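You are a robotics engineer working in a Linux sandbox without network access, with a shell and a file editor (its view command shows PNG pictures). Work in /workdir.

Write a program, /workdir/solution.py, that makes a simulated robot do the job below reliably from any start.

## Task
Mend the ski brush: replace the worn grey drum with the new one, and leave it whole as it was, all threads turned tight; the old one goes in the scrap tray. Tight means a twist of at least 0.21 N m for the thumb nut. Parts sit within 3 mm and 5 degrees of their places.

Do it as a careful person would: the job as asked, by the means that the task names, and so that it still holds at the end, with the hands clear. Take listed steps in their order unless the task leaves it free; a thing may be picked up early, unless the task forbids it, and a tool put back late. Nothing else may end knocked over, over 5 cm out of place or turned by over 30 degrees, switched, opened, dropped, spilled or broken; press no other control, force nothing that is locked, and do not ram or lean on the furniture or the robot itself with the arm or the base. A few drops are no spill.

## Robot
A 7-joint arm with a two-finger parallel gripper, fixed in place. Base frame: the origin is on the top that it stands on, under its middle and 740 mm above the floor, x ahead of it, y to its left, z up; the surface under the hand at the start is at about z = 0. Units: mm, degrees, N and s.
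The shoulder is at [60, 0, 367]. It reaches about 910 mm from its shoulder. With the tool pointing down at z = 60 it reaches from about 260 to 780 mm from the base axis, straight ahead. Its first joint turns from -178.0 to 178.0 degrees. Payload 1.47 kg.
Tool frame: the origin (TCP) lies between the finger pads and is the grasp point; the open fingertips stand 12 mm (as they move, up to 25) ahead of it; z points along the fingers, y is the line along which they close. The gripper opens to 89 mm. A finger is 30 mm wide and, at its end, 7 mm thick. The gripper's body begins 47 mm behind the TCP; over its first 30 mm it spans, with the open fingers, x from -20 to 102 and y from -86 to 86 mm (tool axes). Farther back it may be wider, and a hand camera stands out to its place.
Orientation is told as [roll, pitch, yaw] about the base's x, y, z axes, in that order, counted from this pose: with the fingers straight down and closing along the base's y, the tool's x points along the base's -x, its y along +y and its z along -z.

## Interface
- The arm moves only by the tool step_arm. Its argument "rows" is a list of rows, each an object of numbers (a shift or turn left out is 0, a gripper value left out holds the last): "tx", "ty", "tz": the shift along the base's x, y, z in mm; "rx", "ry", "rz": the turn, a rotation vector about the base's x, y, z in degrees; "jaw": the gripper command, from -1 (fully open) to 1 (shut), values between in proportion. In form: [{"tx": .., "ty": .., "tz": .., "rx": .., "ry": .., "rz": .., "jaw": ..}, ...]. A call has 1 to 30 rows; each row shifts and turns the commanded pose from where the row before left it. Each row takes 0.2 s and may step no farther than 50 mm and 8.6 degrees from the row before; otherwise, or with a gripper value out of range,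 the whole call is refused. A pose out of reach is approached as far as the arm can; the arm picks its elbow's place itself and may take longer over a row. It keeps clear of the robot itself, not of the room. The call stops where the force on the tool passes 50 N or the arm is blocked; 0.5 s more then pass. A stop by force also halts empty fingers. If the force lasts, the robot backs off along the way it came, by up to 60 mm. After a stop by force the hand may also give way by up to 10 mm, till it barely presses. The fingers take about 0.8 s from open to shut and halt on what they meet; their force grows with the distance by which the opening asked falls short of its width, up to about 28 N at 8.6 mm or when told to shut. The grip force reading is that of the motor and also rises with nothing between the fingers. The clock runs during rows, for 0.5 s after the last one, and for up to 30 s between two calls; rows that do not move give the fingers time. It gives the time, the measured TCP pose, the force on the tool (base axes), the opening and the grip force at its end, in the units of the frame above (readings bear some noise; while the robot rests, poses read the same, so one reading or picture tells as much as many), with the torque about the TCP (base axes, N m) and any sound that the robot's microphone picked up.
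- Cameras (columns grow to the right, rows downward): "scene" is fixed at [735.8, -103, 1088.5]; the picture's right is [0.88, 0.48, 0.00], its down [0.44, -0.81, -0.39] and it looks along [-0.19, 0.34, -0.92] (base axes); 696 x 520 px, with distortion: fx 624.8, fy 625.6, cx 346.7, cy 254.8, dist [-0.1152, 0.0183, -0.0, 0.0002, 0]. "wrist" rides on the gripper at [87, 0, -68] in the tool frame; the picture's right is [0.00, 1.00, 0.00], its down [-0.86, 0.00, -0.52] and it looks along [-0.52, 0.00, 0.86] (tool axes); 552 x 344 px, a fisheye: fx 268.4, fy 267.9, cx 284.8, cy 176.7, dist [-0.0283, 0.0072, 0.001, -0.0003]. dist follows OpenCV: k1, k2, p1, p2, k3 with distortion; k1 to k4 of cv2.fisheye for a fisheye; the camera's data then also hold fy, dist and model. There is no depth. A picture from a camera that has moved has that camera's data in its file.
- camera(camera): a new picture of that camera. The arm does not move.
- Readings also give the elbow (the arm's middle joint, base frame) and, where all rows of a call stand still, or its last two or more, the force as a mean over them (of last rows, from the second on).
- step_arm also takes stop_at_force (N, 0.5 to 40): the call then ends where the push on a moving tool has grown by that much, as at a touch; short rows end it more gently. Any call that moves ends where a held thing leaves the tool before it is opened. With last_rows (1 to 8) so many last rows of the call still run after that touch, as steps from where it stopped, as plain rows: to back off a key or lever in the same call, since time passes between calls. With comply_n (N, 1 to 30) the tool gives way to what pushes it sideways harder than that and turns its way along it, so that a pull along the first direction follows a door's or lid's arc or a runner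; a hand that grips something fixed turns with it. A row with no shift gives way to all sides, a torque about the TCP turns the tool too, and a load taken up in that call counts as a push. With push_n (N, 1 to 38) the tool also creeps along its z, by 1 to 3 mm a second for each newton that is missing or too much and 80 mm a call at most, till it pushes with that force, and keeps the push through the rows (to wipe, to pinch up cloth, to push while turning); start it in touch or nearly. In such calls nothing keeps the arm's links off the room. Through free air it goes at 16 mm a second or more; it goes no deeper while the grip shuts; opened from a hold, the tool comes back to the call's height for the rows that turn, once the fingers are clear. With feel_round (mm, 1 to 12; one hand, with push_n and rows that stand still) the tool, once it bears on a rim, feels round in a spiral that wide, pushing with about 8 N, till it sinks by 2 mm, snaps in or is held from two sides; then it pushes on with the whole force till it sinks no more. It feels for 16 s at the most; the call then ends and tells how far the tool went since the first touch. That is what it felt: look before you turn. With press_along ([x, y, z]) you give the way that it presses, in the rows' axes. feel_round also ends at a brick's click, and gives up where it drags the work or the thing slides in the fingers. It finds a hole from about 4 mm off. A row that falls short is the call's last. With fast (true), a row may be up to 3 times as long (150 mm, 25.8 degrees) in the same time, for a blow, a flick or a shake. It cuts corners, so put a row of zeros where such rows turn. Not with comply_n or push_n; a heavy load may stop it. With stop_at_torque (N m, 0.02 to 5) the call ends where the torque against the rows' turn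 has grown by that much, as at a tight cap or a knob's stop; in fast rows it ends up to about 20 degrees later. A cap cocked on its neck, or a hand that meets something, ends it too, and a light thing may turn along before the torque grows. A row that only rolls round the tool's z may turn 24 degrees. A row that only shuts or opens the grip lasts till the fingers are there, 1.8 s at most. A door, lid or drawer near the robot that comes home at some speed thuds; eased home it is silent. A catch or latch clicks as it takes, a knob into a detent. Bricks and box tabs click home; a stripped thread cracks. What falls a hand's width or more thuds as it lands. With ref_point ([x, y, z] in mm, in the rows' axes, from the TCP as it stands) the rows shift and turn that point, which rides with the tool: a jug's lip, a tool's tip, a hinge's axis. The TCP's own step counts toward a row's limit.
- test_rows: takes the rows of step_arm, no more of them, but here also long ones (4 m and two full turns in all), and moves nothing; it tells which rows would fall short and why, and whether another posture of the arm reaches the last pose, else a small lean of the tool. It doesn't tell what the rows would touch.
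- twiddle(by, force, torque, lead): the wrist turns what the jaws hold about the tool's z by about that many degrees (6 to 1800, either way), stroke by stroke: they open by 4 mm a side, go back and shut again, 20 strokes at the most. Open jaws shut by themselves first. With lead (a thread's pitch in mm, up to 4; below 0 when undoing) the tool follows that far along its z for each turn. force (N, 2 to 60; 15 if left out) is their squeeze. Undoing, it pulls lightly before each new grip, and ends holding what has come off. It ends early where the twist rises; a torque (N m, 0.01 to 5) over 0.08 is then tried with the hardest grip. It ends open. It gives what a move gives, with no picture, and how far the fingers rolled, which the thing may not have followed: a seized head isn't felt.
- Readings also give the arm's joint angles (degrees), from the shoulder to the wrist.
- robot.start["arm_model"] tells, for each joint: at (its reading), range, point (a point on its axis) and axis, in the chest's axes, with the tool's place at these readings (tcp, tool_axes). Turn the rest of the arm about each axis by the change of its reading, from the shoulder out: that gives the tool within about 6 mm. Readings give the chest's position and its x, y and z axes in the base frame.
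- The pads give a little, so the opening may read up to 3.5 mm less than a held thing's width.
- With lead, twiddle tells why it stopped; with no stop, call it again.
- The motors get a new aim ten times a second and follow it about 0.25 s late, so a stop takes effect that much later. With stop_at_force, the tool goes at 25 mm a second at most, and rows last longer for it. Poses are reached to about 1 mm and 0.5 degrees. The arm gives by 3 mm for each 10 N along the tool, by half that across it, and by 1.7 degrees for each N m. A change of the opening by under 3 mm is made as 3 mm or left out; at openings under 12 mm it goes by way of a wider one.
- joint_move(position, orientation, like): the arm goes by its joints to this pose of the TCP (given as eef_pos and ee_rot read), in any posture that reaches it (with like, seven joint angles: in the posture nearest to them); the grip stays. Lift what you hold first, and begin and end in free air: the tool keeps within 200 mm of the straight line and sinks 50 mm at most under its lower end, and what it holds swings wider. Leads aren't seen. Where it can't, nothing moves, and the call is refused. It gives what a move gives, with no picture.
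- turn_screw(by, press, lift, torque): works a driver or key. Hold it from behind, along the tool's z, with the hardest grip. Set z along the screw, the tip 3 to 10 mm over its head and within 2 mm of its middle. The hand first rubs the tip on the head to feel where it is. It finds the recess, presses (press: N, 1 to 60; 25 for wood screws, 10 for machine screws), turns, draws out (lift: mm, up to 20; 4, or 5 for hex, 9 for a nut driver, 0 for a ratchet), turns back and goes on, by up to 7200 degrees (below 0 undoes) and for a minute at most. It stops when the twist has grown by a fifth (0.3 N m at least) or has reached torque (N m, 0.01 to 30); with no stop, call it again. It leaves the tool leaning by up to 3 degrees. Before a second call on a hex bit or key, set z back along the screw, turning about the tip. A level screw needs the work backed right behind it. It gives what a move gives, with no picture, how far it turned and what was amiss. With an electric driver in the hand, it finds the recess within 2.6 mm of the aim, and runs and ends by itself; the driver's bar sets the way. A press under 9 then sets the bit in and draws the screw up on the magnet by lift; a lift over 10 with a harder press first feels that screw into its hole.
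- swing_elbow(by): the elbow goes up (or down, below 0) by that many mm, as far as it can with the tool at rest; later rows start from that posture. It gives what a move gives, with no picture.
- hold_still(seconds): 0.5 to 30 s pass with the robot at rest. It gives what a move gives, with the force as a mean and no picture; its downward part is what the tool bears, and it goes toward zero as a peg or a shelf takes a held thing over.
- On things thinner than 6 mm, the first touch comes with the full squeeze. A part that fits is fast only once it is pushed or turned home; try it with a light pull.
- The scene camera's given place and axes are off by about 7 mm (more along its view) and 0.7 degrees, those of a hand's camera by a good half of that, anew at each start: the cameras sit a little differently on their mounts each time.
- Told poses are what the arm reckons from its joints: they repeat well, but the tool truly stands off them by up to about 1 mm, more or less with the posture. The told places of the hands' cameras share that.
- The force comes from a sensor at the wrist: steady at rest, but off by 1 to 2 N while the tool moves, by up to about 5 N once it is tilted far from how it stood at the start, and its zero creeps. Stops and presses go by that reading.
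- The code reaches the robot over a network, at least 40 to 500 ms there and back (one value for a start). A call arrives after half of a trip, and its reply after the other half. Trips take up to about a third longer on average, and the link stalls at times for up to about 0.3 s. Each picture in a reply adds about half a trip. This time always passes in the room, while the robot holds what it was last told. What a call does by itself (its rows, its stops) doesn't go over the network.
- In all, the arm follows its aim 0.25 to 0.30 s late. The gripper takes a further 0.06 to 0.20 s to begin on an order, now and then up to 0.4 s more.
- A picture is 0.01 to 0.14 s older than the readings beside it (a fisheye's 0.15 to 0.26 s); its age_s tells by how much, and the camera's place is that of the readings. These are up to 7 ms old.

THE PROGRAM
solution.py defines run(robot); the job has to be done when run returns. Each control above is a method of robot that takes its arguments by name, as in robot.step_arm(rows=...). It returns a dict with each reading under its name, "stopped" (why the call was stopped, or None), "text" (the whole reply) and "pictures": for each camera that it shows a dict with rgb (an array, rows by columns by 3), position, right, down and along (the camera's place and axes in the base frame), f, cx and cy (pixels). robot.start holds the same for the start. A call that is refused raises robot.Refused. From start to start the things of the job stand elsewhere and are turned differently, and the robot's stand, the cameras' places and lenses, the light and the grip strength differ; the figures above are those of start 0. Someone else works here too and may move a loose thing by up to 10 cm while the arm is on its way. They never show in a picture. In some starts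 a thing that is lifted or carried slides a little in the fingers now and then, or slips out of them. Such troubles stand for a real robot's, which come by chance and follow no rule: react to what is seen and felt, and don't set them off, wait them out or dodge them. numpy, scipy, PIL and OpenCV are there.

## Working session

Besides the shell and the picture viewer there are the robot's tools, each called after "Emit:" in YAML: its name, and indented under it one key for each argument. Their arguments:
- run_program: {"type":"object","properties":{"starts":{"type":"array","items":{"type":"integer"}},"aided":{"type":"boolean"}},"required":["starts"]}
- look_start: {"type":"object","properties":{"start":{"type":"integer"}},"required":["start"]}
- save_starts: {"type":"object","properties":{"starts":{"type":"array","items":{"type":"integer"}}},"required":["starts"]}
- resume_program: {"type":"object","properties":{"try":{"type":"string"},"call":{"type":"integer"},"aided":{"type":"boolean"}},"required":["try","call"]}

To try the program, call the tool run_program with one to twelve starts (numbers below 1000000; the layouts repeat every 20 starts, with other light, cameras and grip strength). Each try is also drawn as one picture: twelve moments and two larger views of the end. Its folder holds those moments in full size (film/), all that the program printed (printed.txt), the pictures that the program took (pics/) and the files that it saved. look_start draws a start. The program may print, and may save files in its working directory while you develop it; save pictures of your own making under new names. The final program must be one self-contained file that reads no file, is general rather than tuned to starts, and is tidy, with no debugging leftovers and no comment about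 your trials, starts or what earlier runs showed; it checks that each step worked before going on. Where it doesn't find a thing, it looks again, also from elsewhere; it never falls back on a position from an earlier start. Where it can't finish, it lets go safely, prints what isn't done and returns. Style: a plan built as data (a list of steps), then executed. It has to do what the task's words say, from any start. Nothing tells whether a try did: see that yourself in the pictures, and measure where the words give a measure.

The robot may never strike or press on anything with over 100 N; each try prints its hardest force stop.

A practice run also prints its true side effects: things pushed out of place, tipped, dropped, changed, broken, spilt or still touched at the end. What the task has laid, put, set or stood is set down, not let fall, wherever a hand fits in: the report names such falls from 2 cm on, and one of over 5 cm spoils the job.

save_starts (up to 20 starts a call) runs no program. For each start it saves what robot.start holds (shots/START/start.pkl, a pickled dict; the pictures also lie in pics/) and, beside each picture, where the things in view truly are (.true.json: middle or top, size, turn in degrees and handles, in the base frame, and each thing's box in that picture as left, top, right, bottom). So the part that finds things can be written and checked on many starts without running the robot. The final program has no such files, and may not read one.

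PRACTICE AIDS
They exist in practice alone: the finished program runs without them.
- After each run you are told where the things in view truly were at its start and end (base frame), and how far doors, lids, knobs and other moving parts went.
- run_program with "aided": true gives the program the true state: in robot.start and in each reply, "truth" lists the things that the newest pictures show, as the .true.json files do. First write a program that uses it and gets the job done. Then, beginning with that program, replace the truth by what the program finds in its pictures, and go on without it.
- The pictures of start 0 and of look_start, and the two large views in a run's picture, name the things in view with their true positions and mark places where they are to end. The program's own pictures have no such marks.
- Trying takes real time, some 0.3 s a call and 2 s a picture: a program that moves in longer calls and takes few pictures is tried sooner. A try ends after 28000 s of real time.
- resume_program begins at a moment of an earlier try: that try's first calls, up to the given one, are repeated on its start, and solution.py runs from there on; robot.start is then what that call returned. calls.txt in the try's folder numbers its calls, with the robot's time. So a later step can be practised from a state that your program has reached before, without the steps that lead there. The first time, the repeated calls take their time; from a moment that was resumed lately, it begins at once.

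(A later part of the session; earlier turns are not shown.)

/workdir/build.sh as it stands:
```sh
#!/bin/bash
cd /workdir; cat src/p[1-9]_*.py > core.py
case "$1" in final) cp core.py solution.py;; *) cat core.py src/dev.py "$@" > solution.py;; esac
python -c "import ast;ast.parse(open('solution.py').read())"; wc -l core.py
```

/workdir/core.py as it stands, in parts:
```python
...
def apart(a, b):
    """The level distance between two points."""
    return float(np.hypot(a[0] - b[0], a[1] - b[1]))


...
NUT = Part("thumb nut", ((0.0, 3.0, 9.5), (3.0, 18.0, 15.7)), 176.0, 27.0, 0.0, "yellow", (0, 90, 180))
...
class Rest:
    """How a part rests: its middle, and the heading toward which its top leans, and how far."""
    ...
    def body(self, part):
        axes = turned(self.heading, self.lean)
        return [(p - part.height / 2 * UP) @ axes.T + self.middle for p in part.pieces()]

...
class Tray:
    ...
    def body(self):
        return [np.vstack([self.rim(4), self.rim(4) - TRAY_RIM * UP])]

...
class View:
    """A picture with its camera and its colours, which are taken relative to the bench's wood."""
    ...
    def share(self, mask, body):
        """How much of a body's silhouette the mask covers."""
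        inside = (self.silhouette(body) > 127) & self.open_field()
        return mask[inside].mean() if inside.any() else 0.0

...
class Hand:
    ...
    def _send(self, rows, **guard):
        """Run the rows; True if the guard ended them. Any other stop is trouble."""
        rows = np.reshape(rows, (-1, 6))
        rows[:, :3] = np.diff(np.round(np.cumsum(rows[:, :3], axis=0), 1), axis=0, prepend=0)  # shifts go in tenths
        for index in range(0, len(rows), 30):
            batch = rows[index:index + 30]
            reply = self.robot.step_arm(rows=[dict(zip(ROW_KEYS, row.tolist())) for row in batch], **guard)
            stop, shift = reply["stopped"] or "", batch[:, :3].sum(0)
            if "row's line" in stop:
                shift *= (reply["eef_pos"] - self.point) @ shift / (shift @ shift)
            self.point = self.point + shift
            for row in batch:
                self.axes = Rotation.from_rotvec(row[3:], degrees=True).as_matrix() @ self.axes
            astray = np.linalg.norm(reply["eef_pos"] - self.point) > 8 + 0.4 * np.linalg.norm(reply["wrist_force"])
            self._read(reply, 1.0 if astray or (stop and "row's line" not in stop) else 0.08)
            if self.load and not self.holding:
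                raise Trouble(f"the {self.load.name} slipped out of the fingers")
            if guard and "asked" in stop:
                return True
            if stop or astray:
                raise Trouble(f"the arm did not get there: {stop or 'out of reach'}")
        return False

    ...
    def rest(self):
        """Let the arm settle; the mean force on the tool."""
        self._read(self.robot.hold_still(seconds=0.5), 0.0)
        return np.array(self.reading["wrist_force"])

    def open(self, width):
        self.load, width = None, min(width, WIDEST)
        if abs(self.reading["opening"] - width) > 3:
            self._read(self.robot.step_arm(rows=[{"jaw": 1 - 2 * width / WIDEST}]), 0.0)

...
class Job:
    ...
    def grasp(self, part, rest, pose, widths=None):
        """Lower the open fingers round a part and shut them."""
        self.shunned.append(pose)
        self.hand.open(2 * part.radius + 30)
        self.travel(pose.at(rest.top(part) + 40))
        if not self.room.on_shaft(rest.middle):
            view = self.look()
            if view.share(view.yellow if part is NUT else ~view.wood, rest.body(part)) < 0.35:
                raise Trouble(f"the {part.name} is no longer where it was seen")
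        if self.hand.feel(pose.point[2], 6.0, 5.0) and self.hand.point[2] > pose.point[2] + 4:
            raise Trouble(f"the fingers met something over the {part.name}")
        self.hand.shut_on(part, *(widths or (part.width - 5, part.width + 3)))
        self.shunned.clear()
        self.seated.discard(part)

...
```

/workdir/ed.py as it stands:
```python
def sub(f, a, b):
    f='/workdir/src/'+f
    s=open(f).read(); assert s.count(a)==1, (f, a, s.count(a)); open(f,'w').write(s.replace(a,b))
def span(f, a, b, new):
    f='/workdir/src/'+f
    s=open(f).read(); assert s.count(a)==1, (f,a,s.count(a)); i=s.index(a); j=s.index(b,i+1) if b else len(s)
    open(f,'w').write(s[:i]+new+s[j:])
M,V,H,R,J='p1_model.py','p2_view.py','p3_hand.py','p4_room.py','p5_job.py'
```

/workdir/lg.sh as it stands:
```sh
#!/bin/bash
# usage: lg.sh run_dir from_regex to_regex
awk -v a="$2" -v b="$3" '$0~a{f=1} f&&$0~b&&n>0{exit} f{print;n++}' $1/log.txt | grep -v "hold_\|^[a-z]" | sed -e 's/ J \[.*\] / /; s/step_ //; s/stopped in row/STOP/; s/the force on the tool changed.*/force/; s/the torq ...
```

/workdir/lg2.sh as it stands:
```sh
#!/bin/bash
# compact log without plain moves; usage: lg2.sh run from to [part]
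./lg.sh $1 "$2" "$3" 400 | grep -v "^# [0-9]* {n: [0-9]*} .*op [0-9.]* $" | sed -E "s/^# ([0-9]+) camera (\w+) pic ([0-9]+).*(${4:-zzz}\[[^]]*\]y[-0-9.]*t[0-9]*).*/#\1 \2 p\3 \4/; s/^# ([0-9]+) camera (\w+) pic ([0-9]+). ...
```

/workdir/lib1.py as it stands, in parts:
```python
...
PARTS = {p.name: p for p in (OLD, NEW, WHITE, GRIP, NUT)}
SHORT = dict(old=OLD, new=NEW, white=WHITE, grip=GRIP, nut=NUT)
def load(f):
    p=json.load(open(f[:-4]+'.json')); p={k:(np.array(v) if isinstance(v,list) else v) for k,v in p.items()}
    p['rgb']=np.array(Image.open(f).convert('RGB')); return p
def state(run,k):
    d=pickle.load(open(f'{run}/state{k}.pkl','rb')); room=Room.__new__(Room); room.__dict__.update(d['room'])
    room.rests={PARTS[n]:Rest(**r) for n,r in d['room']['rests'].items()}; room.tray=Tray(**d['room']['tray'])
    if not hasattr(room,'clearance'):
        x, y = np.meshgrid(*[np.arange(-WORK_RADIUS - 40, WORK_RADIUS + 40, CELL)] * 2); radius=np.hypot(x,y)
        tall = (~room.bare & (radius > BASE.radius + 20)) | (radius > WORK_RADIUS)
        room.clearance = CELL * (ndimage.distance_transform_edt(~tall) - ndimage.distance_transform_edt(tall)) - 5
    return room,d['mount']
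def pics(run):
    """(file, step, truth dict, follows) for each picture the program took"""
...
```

Emit:
run_program:
  starts: [28,25,27,24,22,31,32,33,34,40]
  aided: true

```text
start 28: the program ran to its end; ended at 1242 s after 600 calls; force stops 0; side effects: none; picture: runs/016_start28/film.png
truly, at the start (base frame, mm): new drum middle [623.0, -299.0, 21.0], turned -169.0 degrees; white nylon drum middle [424.0, -113.0, 103.0], turned -45.0 degrees; brush grip middle [424.0, -113.0, 150.0], turned -45.0 degrees; thumb nut middle [424.0, -113.0, 185.0], turned -45.0 degrees; worn grey drum middle [424.0, -113.0, 61.0], turned -45.0 degrees; roto scrap top [290.0, 78.0, 4.0], turned -45.0 degrees; leaflet middle [617.0, -28.0, 133.0], turned -37.0 degrees; scrap tray middle [290.0, 78.0, 13.0], turned -45.0 degrees
truly, at the end (base frame, mm): new drum middle [424.0, -113.0, 61.0], turned -165.0 degrees; white nylon drum middle [424.0, -113.0, 103.0], turned -106.0 degrees; brush grip middle [424.0, -113.0, 150.0], turned 151.0 degrees; thumb nut middle [424.0, -113.0, 185.0], turned -34.0 degrees; worn grey drum middle [287.0, 77.0, 25.0], turned -10.0 degrees; roto scrap top [290.0, 78.0, 4.0], turned -45.0 degrees; leaflet middle [617.0, -28.0, 133.0], turned -37.0 degrees
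injected thumb nut z 262
unscrew the thumb nut: dropped
injected white drum z 184
take off the white drum: dropped
corner forgotten
injected new drum z 71
put on the new drum: dropped
injected white drum z 181
put on the white drum: dropped
injected thumb nut z 261
screw the thumb nut on tight: dropped
The brush is mended and the worn drum is in the scrap tray.
t 1241.4 calls 600 pics 68 cpu 25

start 25: the program ran to its end; ended at 1079 s after 586 calls; force stops 0; side effects: roto nylon on the floor; picture: runs/016_start25/film.png
truly, at the start (base frame, mm): new drum middle [510.0, -263.0, 21.0], turned 107.0 degrees; white nylon drum middle [460.0, -148.0, 103.0], turned -45.0 degrees; brush grip middle [460.0, -148.0, 150.0], turned -45.0 degrees; thumb nut middle [460.0, -148.0, 185.0], turned -45.0 degrees; worn grey drum middle [460.0, -148.0, 61.0], turned -45.0 degrees; roto scrap top [325.0, 42.0, 4.0], turned -45.0 degrees; scrap tray middle [325.0, 42.0, 13.0], turned -45.0 degrees
truly, at the end (base frame, mm): new drum middle [510.0, -263.0, 21.0], turned 107.0 degrees; brush grip middle [374.0, -296.0, 26.0], turned -105.0 degrees; thumb nut middle [295.0, -174.0, 16.0], turned -164.0 degrees; worn grey drum middle [460.0, -149.0, 61.0], turned -44.0 degrees; roto scrap top [325.0, 42.0, 4.0], turned -45.0 degrees
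injected thumb nut z 162
unscrew the thumb nut: dropped
unscrew the thumb nut: the thumb nut slipped out of the fingers
injected grip z 263
take off the grip: dropped
injected white drum z 267
take off the white drum: dropped
take off the white drum: the white drum is not to be found
take off the white drum: the white drum is not to be found
take off the white drum: the white drum is not to be found
take off the white drum: the white drum is not to be found
take off the white drum: the white drum is not to be found
take off the white drum: the white drum is not to be found
Not done: take off the white drum; put the worn drum in the scrap tray; put on the new drum; put on the white drum; put on the grip; screw the thumb nut on tight; see that the worn drum is still in the tray; take the hand away
t 1078.8 calls 586 pics 132 cpu 40

start 27: the program ran to its end; ended at 677 s after 849 calls; force stops 0; side effects: roto worn was dropped, not set down; picture: runs/016_start27/film.png
truly, at the start (base frame, mm): new drum middle [533.0, 136.0, 21.0], turned -95.0 degrees; white nylon drum middle [430.0, 120.0, 103.0], turned 0.0 degrees; brush grip middle [430.0, 120.0, 150.0], turned 0.0 degrees; thumb nut middle [430.0, 120.0, 185.0], turned 0.0 degrees; worn grey drum middle [430.0, 120.0, 61.0], turned 0.0 degrees; roto scrap top [200.0, 160.0, 4.0], turned 0.0 degrees
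truly, at the end (base frame, mm): new drum middle [533.0, 136.0, 21.0], turned -95.0 degrees; white nylon drum middle [386.0, 277.0, 21.0], turned 48.0 degrees; brush grip middle [323.0, -77.0, 26.0], turned 45.0 degrees; thumb nut middle [513.0, 9.0, 9.0], turned -166.0 degrees; worn grey drum middle [175.0, 61.0, 21.0], turned -133.0 degrees; roto scrap top [200.0, 160.0, 4.0], turned 0.0 degrees; scrap tray middle [200.0, 160.0, 13.0], turned 0.0 degrees
injected thumb nut z 262
unscrew the thumb nut: dropped
injected grip z 270
take off the grip: dropped
injected white drum z 267
take off the white drum: dropped
injected worn drum z 215
put the worn drum in the scrap tray: dropped
put the worn drum in the scrap tray: the worn drum is out of reach
put the worn drum in the scrap tray: the worn drum is out of reach
put the worn drum in the scrap tray: the worn drum is out of reach
put the worn drum in the scrap tray: the worn drum is out of reach
put the worn drum in the scrap tray: the worn drum is out of reach
put the worn drum in the scrap tray: the worn drum is out of reach
Not done: put the worn drum in the scrap tray; put on the new drum; put on the white drum; put on the grip; screw the thumb nut on tight; see that the worn drum is still in the tray; take the hand away
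t 676.9 calls 849 pics 32 cpu 18

start 24: the program ran to its end; ended at 1008 s after 552 calls; force stops 0; side effects: none; picture: runs/016_start24/film.png
truly, at the start (base frame, mm): new drum middle [283.0, 172.0, 21.0], turned -175.0 degrees; white nylon drum middle [380.0, 270.0, 103.0], turned 0.0 degrees; brush grip middle [380.0, 270.0, 150.0], turned 0.0 degrees; thumb nut middle [380.0, 270.0, 185.0], turned 0.0 degrees; worn grey drum middle [380.0, 270.0, 61.0], turned 0.0 degrees; roto scrap top [150.0, 310.0, 4.0], turned 0.0 degrees; leaflet middle [609.0, 480.0, 133.0], turned -8.0 degrees
truly, at the end (base frame, mm): new drum middle [380.0, 270.0, 61.0], turned -180.0 degrees; white nylon drum middle [380.0, 270.0, 103.0], turned -60.0 degrees; brush grip middle [381.0, 270.0, 150.0], turned 5.0 degrees; thumb nut middle [380.0, 270.0, 185.0], turned -81.0 degrees; worn grey drum middle [146.0, 293.0, 25.0], turned -18.0 degrees; roto scrap top [147.0, 309.0, 4.0], turned 1.0 degrees; scrap tray middle [147.0, 309.0, 13.0], turned 1.0 degrees
injected thumb nut z 262
unscrew the thumb nut: dropped
injected grip z 263
take off the grip: dropped
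injected white drum z 267
take off the white drum: dropped
injected worn drum z 176
put the worn drum in the scrap tray: dropped
corner forgotten
injected new drum z 176
put on the new drum: dropped
injected grip z 160
put on the grip: dropped
injected thumb nut z 158
screw the thumb nut on tight: dropped
The brush is mended and the worn drum is in the scrap tray.
t 1007.7 calls 552 pics 58 cpu 28

start 22: the program ran to its end; ended at 1494 s after 760 calls; force stops 0; side effects: none; picture: runs/016_start22/film.png
truly, at the start (base frame, mm): new drum middle [606.0, 101.0, 21.0], turned -95.0 degrees; white nylon drum middle [480.0, 270.0, 103.0], turned 0.0 degrees; brush grip middle [480.0, 270.0, 150.0], turned 0.0 degrees; thumb nut middle [480.0, 270.0, 185.0], turned 0.0 degrees; worn grey drum middle [480.0, 270.0, 61.0], turned 0.0 degrees; roto scrap top [250.0, 310.0, 4.0], turned 0.0 degrees
truly, at the end (base frame, mm): new drum middle [480.0, 270.0, 61.0], turned 60.0 degrees; white nylon drum middle [480.0, 270.0, 103.0], turned 120.0 degrees; brush grip middle [480.0, 270.0, 150.0], turned -144.0 degrees; thumb nut middle [480.0, 270.0, 185.0], turned 112.0 degrees; worn grey drum middle [245.0, 310.0, 25.0], turned 2.0 degrees; roto scrap top [250.0, 310.0, 4.0], turned 0.0 degrees; scrap tray middle [250.0, 310.0, 13.0], turned 0.0 degrees
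injected white drum z 107
take off the white drum: dropped
injected worn drum z 266
put the worn drum in the scrap tray: dropped
put on the new drum: the new drum is no longer where it was seen
injected new drum z 181
put on the new drum: dropped
put on the new drum: the new drum slipped out of the fingers
injected white drum z 259
put on the white drum: dropped
put on the white drum: the white drum slipped out of the fingers
injected grip z 264
put on the grip: dropped
put on the grip: the grip slipped out of the fingers
injected thumb nut z 261
screw the thumb nut on tight: dropped
The brush is mended and the worn drum is in the scrap tray.
t 1494.2 calls 760 pics 86 cpu 38

start 31: the program ran to its end; ended at 1191 s after 649 calls; force stops 0; side effects: none; picture: runs/016_start31/film.png
truly, at the start (base frame, mm): new drum middle [517.0, 118.0, 21.0], turned -113.0 degrees; white nylon drum middle [380.0, 270.0, 103.0], turned 0.0 degrees; brush grip middle [380.0, 270.0, 150.0], turned 0.0 degrees; thumb nut middle [380.0, 270.0, 185.0], turned 0.0 degrees; worn grey drum middle [380.0, 270.0, 61.0], turned 0.0 degrees; roto scrap top [150.0, 310.0, 4.0], turned 0.0 degrees
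truly, at the end (base frame, mm): new drum middle [380.0, 270.0, 61.0], turned -60.0 degrees; white nylon drum middle [380.0, 270.0, 103.0], turned 0.0 degrees; brush grip middle [381.0, 270.0, 150.0], turned -8.0 degrees; thumb nut middle [380.0, 270.0, 185.0], turned -40.0 degrees; worn grey drum middle [151.0, 300.0, 25.0], turned 3.0 degrees; roto scrap top [150.0, 310.0, 4.0], turned 0.0 degrees
injected thumb nut z 88
unscrew the thumb nut: dropped
injected grip z 208
take off the grip: dropped
injected white drum z 267
take off the white drum: dropped
corner forgotten
injected new drum z 267
put on the new drum: dropped
injected white drum z 70
put on the white drum: dropped
injected grip z 143
put on the grip: dropped
put on the grip: the grip slipped out of the fingers
injected thumb nut z 66
screw the thumb nut on tight: dropped
The brush is mended and the worn drum is in the scrap tray.
t 1190.6 calls 649 pics 75 cpu 36

start 32: the program ran to its end; ended at 983 s after 572 calls; force stops 0; side effects: none; picture: runs/016_start32/film.png
truly, at the start (base frame, mm): new drum middle [395.0, -11.0, 21.0], turned 168.0 degrees; white nylon drum middle [480.0, 170.0, 103.0], turned 0.0 degrees; brush grip middle [480.0, 170.0, 150.0], turned 0.0 degrees; thumb nut middle [480.0, 170.0, 185.0], turned 0.0 degrees; worn grey drum middle [480.0, 170.0, 61.0], turned 0.0 degrees; roto scrap top [250.0, 210.0, 4.0], turned 0.0 degrees; leaflet middle [641.0, 430.0, 133.0], turned 0.0 degrees
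truly, at the end (base frame, mm): new drum middle [480.0, 170.0, 61.0], turned 120.0 degrees; white nylon drum middle [480.0, 170.0, 103.0], turned 120.0 degrees; brush grip middle [481.0, 170.0, 150.0], turned 8.0 degrees; thumb nut middle [480.0, 170.0, 185.0], turned -30.0 degrees; worn grey drum middle [248.0, 211.0, 32.0], turned -142.0 degrees; roto scrap top [248.0, 210.0, 4.0], turned -1.0 degrees; scrap tray middle [248.0, 210.0, 13.0], turned -1.0 degrees
injected grip z 269
take off the grip: dropped
injected white drum z 267
take off the white drum: dropped
injected worn drum z 210
put the worn drum in the scrap tray: dropped
corner forgotten
injected new drum z 192
put on the new drum: dropped
injected white drum z 258
put on the white drum: dropped
injected grip z 260
put on the grip: dropped
The brush is mended and the worn drum is in the scrap tray.
t 982.9 calls 572 pics 60 cpu 32

start 33: the program ran to its end; ended at 945 s after 518 calls; force stops 0; side effects: none; picture: runs/016_start33/film.png
truly, at the start (base frame, mm): new drum middle [576.0, 220.0, 21.0], turned -98.0 degrees; white nylon drum middle [430.0, 270.0, 103.0], turned 0.0 degrees; brush grip middle [430.0, 270.0, 150.0], turned 0.0 degrees; thumb nut middle [430.0, 270.0, 185.0], turned 0.0 degrees; worn grey drum middle [430.0, 270.0, 61.0], turned 0.0 degrees; roto scrap top [200.0, 310.0, 4.0], turned 0.0 degrees
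truly, at the end (base frame, mm): new drum middle [430.0, 270.0, 61.0], turned -120.0 degrees; white nylon drum middle [430.0, 270.0, 103.0], turned 0.0 degrees; brush grip middle [430.0, 270.0, 150.0], turned 25.0 degrees; thumb nut middle [430.0, 270.0, 185.0], turned 149.0 degrees; worn grey drum middle [197.0, 313.0, 25.0], turned 10.0 degrees; roto scrap top [200.0, 310.0, 4.0], turned 0.0 degrees; scrap tray middle [200.0, 310.0, 13.0], turned 0.0 degrees
injected grip z 270
take off the grip: dropped
corner forgotten
put on the new drum: the new drum slipped out of the fingers
injected white drum z 131
put on the white drum: dropped
put on the grip: the grip slipped out of the fingers
screw the thumb nut on tight: the thumb nut is no longer where it was seen
injected thumb nut z 170
screw the thumb nut on tight: dropped
The brush is mended and the worn drum is in the scrap tray.
t 944.7 calls 518 pics 55 cpu 22

start 34: the program ran to its end; ended at 1068 s after 527 calls; force stops 0; side effects: none; picture: runs/016_start34/film.png
truly, at the start (base frame, mm): new drum middle [586.0, 73.0, 21.0], turned 89.0 degrees; white nylon drum middle [480.0, 220.0, 103.0], turned 0.0 degrees; brush grip middle [480.0, 220.0, 150.0], turned 0.0 degrees; thumb nut middle [480.0, 220.0, 185.0], turned 0.0 degrees; worn grey drum middle [480.0, 220.0, 61.0], turned 0.0 degrees; roto scrap top [250.0, 260.0, 4.0], turned 0.0 degrees
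truly, at the end (base frame, mm): new drum middle [480.0, 220.0, 61.0], turned 60.0 degrees; white nylon drum middle [480.0, 220.0, 103.0], turned 0.0 degrees; brush grip middle [480.0, 220.0, 150.0], turned 73.0 degrees; thumb nut middle [480.0, 220.0, 185.0], turned -167.0 degrees; worn grey drum middle [246.0, 263.0, 25.0], turned -23.0 degrees; roto scrap top [250.0, 260.0, 4.0], turned 0.0 degrees; scrap tray middle [250.0, 260.0, 13.0], turned 0.0 degrees
injected grip z 230
take off the grip: dropped
injected white drum z 240
take off the white drum: dropped
corner forgotten
injected white drum z 93
put on the white drum: dropped
injected grip z 71
put on the grip: dropped
injected thumb nut z 74
screw the thumb nut on tight: dropped
The brush is mended and the worn drum is in the scrap tray.
t 1067.6 calls 527 pics 55 cpu 26

start 40: the program ran to its end; ended at 1420 s after 760 calls; force stops 0; side effects: none; picture: runs/016_start40/film.png
truly, at the start (base frame, mm): new drum middle [637.0, 231.0, 21.0], turned 143.0 degrees; white nylon drum middle [430.0, 270.0, 103.0], turned 0.0 degrees; brush grip middle [430.0, 270.0, 150.0], turned 0.0 degrees; thumb nut middle [430.0, 270.0, 185.0], turned 0.0 degrees; worn grey drum middle [430.0, 270.0, 61.0], turned 0.0 degrees; roto scrap top [200.0, 310.0, 4.0], turned 0.0 degrees
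truly, at the end (base frame, mm): new drum middle [430.0, 270.0, 61.0], turned 120.0 degrees; white nylon drum middle [430.0, 270.0, 103.0], turned 120.0 degrees; brush grip middle [431.0, 270.0, 150.0], turned -116.0 degrees; worn grey drum middle [199.0, 321.0, 25.0], turned 62.0 degrees; roto scrap top [199.0, 310.0, 4.0], turned 0.0 degrees
injected thumb nut z 228
unscrew the thumb nut: dropped
injected grip z 110
take off the grip: dropped
injected white drum z 274
take off the white drum: dropped
injected worn drum z 178
put the worn drum in the scrap tray: dropped
corner forgotten
injected new drum z 182
put on the new drum: dropped
injected white drum z 79
put on the white drum: dropped
injected grip z 71
put on the grip: dropped
injected thumb nut z 210
screw the thumb nut on tight: dropped
screw the thumb nut on tight: the thumb nut is not to be found
screw the thumb nut on tight: the thumb nut is not to be found
screw the thumb nut on tight: the thumb nut is not to be found
screw the thumb nut on tight: the thumb nut is not to be found
screw the thumb nut on tight: the thumb nut is not to be found
screw the thumb nut on tight: the thumb nut is not to be found
Not done: screw the thumb nut on tight; see that the worn drum is still in the tray; take the hand away
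t 1419.6 calls 760 pics 148 cpu 41
```

```bash
cd /workdir; ./lg2.sh runs/016_start40 "INJECT drop thumb nut \[ *[0-9. -]* 2[01]" "XXX" nut | tail -n +1 | grep -n "INJECT\|nut\[\|SOUND" | tail -20; grep -n "INJECT" runs/016_start40/log.txt; ./lg2.sh runs/016_start27 "INJECT drop worn" "XXX" old | head -24
```

```text
129:     INJECT drop thumb nut [382.3 188.1 237.6]
200:     INJECT drop grip [330.  159.4 136.1]
242:     INJECT drop white drum [450.  234.7 271.3]
291:     INJECT drop worn drum [293.6 292.  189.1]
393:     INJECT drop new drum [533.  250.7 151.5]
474:     INJECT drop white drum [577.   47.9  68. ]
548:       INJECT drop grip [282.7 117.9  71. ]
648:     INJECT drop thumb nut [394.7 378.2 192.1]
INJECT drop worn drum [247.9 151.1 218.4]
SOUND [heard: thud]
<! over_tray Trouble(dropped)
<! scrap Trouble(dropped)
> recover 
> scrap  worn drum
> find  worn drum
> examine  worn drum [241.5 152.2  21. ]
#212 wrist p19 old[175.0, 61.0, 21.0]y-133.0t0
< spot Rest([175.9  60.5  21. ] l0 h0 c17.7)
#216 wrist p20 old[175.0, 61.0, 21.0]y-133.0t0
< spot Rest([176.4  64.5  21. ] l0 h-0 cNone)
#220 wrist p21 old[175.0, 61.0, 21.0]y-133.0t0
< spot Rest([178.6  66.3  27.5] l90 h27 cNone)
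#224 wrist p22 old[175.0, 61.0, 21.0]y-133.0t0
< spot Rest([175.2  61.5  21. ] l0 h0 c18.0)
< examine Rest([175.6  61.   21. ] l0 h0 c17.8)
< find Rest([175.6  61.   21. ] l0 h0 c17.8)
> grasp_anyhow  worn drum Rest([175.6  61.   21. ] l0 h0 c17.8)
# 225 test would fall short: row 1, 2 (row 1: the arm would meet the robots body; short by 65.0 mm and 19.0 degrees; no clear posture reaches the last
# 226 test would fall short: row 1, 2 (row 1: the arm would meet the robots body; short by 63.0 mm and 14.0 degrees; no clear posture reaches the last
# 227 test would fall short: row 1, 2, 3 (row 1: joint 4 at its end (1 is at the shoulder); short by 50.0 mm and 11.0 degrees; no clear posture reache
# 228 test would fall short: row 1, 2, 3 (row 1: joint 4 at its end (1 is at the shoulder); short by 51.0 mm and 6.0 degrees; no clear posture reaches
# 229 test would fall short: row 1, 2 (row 1: the arm would meet the robots body; short by 64.0 mm and 8.0 degrees; no clear posture reaches the last awk: warning: escape sequence `\[' treated as plain `['
```

View /workdir/runs/016_start40/film.png

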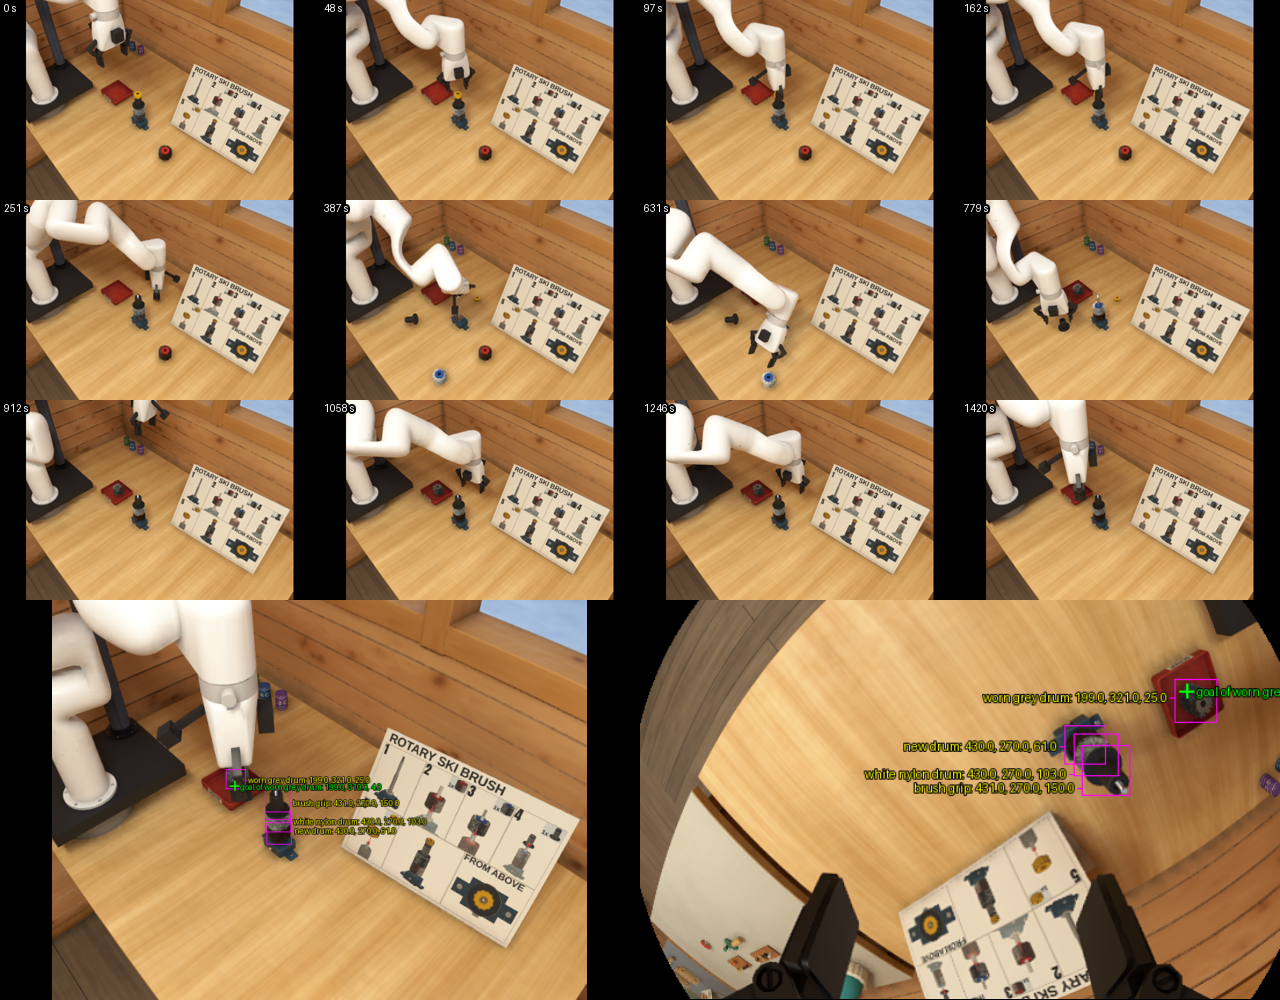

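```bash
cd /workdir && cat > t17.py <<'EOF'
import re,glob,sys
for run in sorted(sys.argv[1:]):
    L=open(run+'/log.txt').read().split('\n')
    for i,l in enumerate(L):
        if '<!' in l and ('slipped' in l or 'left the tool' in l) and '<!' not in L[i-1]:
            j=i-1
            while 'step_' not in L[j] and 'hold_' not in L[j]: j-=1
            m=re.search(r"'n': (\d+)} t ([\d.]+) (\[.*?\])",L[j]); 
            k=j-1
            while 'step_' not in L[k]: k-=1
            p=re.search(r"t ([\d.]+) (\[.*?\])",L[k])
            print(run[5:],l.strip()[3:50],'| from',p[2],'at',m and m[3],'rows',m and m[1], re.findall('row \d+',L[j]))
EOF
python t17.py runs/01[0-6]_* 2>/dev/null
```

```text
012_start4 set_down Trouble('the thumb nut slipped out of  | from [715.4, 156.1, 39.1] at [628.5, 176.6, 59.4] rows 8 ['row 5']
012_start4 set_down Trouble('the thumb nut slipped out of  | from [534.9, 199.8, 62.7] at [534.5, 200.7, 61.5] rows 16 ['row 1']
012_start4 carry_to_shaft Trouble('the white drum slipped  | from [255.5, 485.7, 48.1] at [293.1, 419.5, 112.2] rows 15 ['row 5']
012_start7 carry_to_shaft Trouble('the white drum slipped  | from [377.9, 281.3, 48.0] at [395.9, 226.3, 132.3] rows 14 ['row 5']
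013_start3 set_down Trouble('the grip slipped out of the f | from [427.5, -42.9, 50.7] at [428.0, -41.6, 70.9] rows 3 ['row 3']
013_start9 carry_to_shaft Trouble('the grip slipped out of | from [498.9, 3.7, 50.5] at [490.9, 71.2, 224.1] rows 14 ['row 7']
014_start21 set_down Trouble('the new drum slipped out of t | from [585.5, 194.1, 42.3] at [586.4, 195.0, 66.5] rows 3 ['row 3']
014_start21 set_down Trouble('the grip slipped out of the f | from [542.9, 96.9, 46.5] at [540.6, 99.9, 72.9] rows 7 ['row 7']
014_start35 set_down Trouble('the grip slipped out of the f | from [512.7, 18.6, 50.8] at [515.1, 73.1, 71.5] rows 10 ['row 10']
014_start35 carry_to_shaft Trouble('the thumb nut slipped o | from [369.9, 114.6, 41.8] at [384.4, 140.4, 231.3] rows 30 ['row 13']
015_start21 lift Trouble('the arm did not get there: stoppe | from [480.1, 270.2, 73.1] at [480.0, 270.6, 138.9] rows 30 ['row 14']
015_start21 lift Trouble('the worn drum slipped out of the  | from [480.0, 270.6, 138.9] at [479.5, 270.2, 138.6] rows 19 ['row 3']
015_start21 over_tray Trouble('the worn drum slipped out of | from [480.4, 270.1, 230.8] at [346.6, 294.5, 190.9] rows 11 ['row 8']
015_start36 set_down Trouble('the arm did not get there: st | from [399.6, -379.8, 46.1] at [396.6, -380.6, 68.5] rows 30 ['row 13']
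015_start36 lift Trouble('the new drum slipped out of the f | from [396.6, -380.6, 68.5] at [396.2, -380.2, 83.4] rows 3 []
015_start36 set_down Trouble('the thumb nut slipped out of  | from [477.1, -316.7, 61.8] at [477.8, -316.9, 45.6] rows 17 ['row 6']
016_start22 set_down Trouble('the new drum slipped out of t | from [585.6, 147.4, 51.7] at [587.3, 195.1, 78.8] rows 5 ['row 5']
016_start22 carry_to_shaft Trouble('the white drum slipped  | from [593.6, 138.8, 48.5] at [571.1, 165.0, 224.3] rows 15 ['row 6']
016_start22 set_down Trouble('the grip slipped out of the f | from [515.0, 112.4, 46.0] at [514.7, 112.9, 70.8] rows 30 ['row 5']
016_start25 set_down Trouble('the thumb nut slipped out of  | from [354.5, -59.4, 41.9] at [293.4, -183.7, 61.6] rows 8 ['row 8']
016_start31 set_down Trouble('the grip slipped out of the f | from [547.0, 256.1, 45.8] at [547.2, 257.1, 70.6] rows 30 ['row 11']
016_start33 carry_to_shaft Trouble('the new drum slipped ou | from [575.8, 219.7, 47.9] at [539.3, 232.6, 131.9] rows 13 ['row 4']
016_start33 carry_to_shaft Trouble('the grip slipped out of | from [344.5, 131.4, 51.1] at [384.1, 195.6, 269.8] rows 14 ['row 10']
```

```bash
cd /workdir && cat > t18.py <<'EOF'
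from lib1 import *
from collections import defaultdict
out=defaultdict(list)
for run in sys.argv[1:]:
    P=pics(run); L=open(run+'/log.txt').read().split('\n'); k=0; cur=None
    for i,l in enumerate(L):
        m=re.match(r'\s*> grasp  (.*?) Rest\(\[(.*?)\] l([\d.]+) h(-?\d+)',l)
        if m: cur=(PARTS[m[1]],Rest(np.array(list(map(float,m[2].split()))),int(float(m[3])),float(m[4])))
        elif re.match(r'\s*(> |<)',l): cur=None
        m=re.match(r'\s*# \d+ camera \w+ pic (\d+)',l)
        if m and cur:
            f,step,tr,_,_=P[int(m[1])-1]; part,rest=cur; room,mount=state(run,step); v=View(load(f),mount)
            key=[k for k,p in SHORT.items() if p is part][0]
            e=apart(tr[key][0],rest.middle) if key in tr else 999
            out[key,'moved' if e>12 else 'there'].append((round(float(v.share(v.yellow if part is NUT else ~v.wood, rest.body(part))),2),round(e)))
for k,v in sorted(out.items()): print(k,len(v),sorted(v)[:12])
EOF
python t18.py runs/01[2-6]_*; grep -h "row's line" runs/*/log.txt | head -3 | cut -c1-330; grep -c "row's line" runs/01[2-6]*/log.txt | grep -v ":0"; awk 'length>120{print FILENAME": "FNR": "length}' src/p*.py; python -m pyflakes core.py 2>&1 | head
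```

```text
('grip', 'moved') 54 [(0.94, 999), (0.95, 999), (0.95, 999), (0.95, 999), (0.95, 999), (0.95, 999), (0.95, 999), (0.95, 999), (0.95, 999), (0.95, 999), (0.95, 999), (0.95, 999)]
('grip', 'there') 118 [(0.92, 1), (0.92, 1), (0.93, 1), (0.93, 1), (0.93, 2), (0.94, 1), (0.94, 1), (0.94, 1), (0.95, 0), (0.95, 0), (0.95, 1), (0.95, 1)]
('new', 'moved') 29 [(0.01, 99), (0.05, 90), (0.12, 92), (0.87, 999), (0.87, 999), (0.87, 999), (0.87, 999), (0.88, 999), (0.88, 999), (0.88, 999), (0.88, 999), (0.89, 999)]
('new', 'there') 55 [(0.85, 3), (0.86, 0), (0.86, 1), (0.88, 3), (0.89, 0), (0.89, 1), (0.89, 1), (0.89, 1), (0.9, 1), (0.9, 1), (0.91, 0), (0.91, 0)]
('nut', 'moved') 15 [(0.0, 89), (0.63, 999), (0.75, 999), (0.8, 999), (0.85, 999), (0.91, 999), (0.92, 999), (0.92, 999), (0.93, 999), (0.97, 999), (0.97, 999), (0.97, 999)]
('nut', 'there') 91 [(0.74, 0), (0.74, 3), (0.76, 1), (0.78, 0), (0.79, 1), (0.79, 2), (0.81, 0), (0.81, 1), (0.83, 0), (0.83, 0), (0.83, 1), (0.83, 1)]
('old', 'moved') 5 [(0.77, 999), (0.88, 999), (0.89, 999), (0.89, 999), (0.91, 999)]
('old', 'there') 12 [(0.86, 1), (0.86, 1), (0.87, 1), (0.88, 1), (0.88, 1), (0.88, 1), (0.91, 3), (0.92, 1), (0.92, 2), (0.94, 1), (0.95, 1), (1.0, 1)]
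('white', 'moved') 16 [(0.16, 100), (0.23, 95), (0.9, 999), (0.91, 999), (0.92, 999), (0.92, 999), (0.92, 999), (0.92, 999), (0.93, 999), (0.93, 999), (0.94, 999), (0.95, 999)]
('white', 'there') 69 [(0.88, 0), (0.88, 1), (0.88, 1), (0.89, 1), (0.89, 1), (0.9, 0), (0.9, 0), (0.9, 0), (0.9, 0), (0.9, 1), (0.91, 0), (0.91, 0)]
on 143.9 [430.0, 269.9, 213.3] F [-0.6, -0.1, 0.2] Mz -0.01 op 31.5 J3,7 28.8 -145.8 [430.0, 270.0, 192.0] -122.0 0 stopped in row 10: the force on the tool changed by as much as was asked; the commanded pose now lies on the row's line, as far along as the tool got
python3.13: No module named pyflakes
```

```bash
cd /workdir && cat > e5.py <<'EOF'
from ed import *
sub(J,"rest.body(part)) < 0.35:","rest.body(part)) < 0.55:")
sub(H,"@ shift / (shift @ shift)","@ shift / max(shift @ shift, 1e-9)")
EOF
python e5.py; ./build.sh; python - <<'EOF'
import ast,re
src=open('/workdir/core.py').read(); t=ast.parse(src)
names=[]
for n in ast.walk(t):
    if isinstance(n,(ast.FunctionDef,ast.ClassDef)): names.append(n.name)
    if isinstance(n,ast.Name) and isinstance(n.ctx,ast.Store): names.append(n.id)
    if isinstance(n,ast.Attribute) and isinstance(n.ctx,ast.Store): names.append(n.attr)
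    if isinstance(n,ast.alias): names.append(n.asname or n.name)
    if isinstance(n,ast.arg): names.append(n.arg)
print([n for n in set(names) if len(re.findall(r'\b'+re.escape(n)+r'\b',src))<2])
EOF
```

```text
1218 core.py
['run']
```

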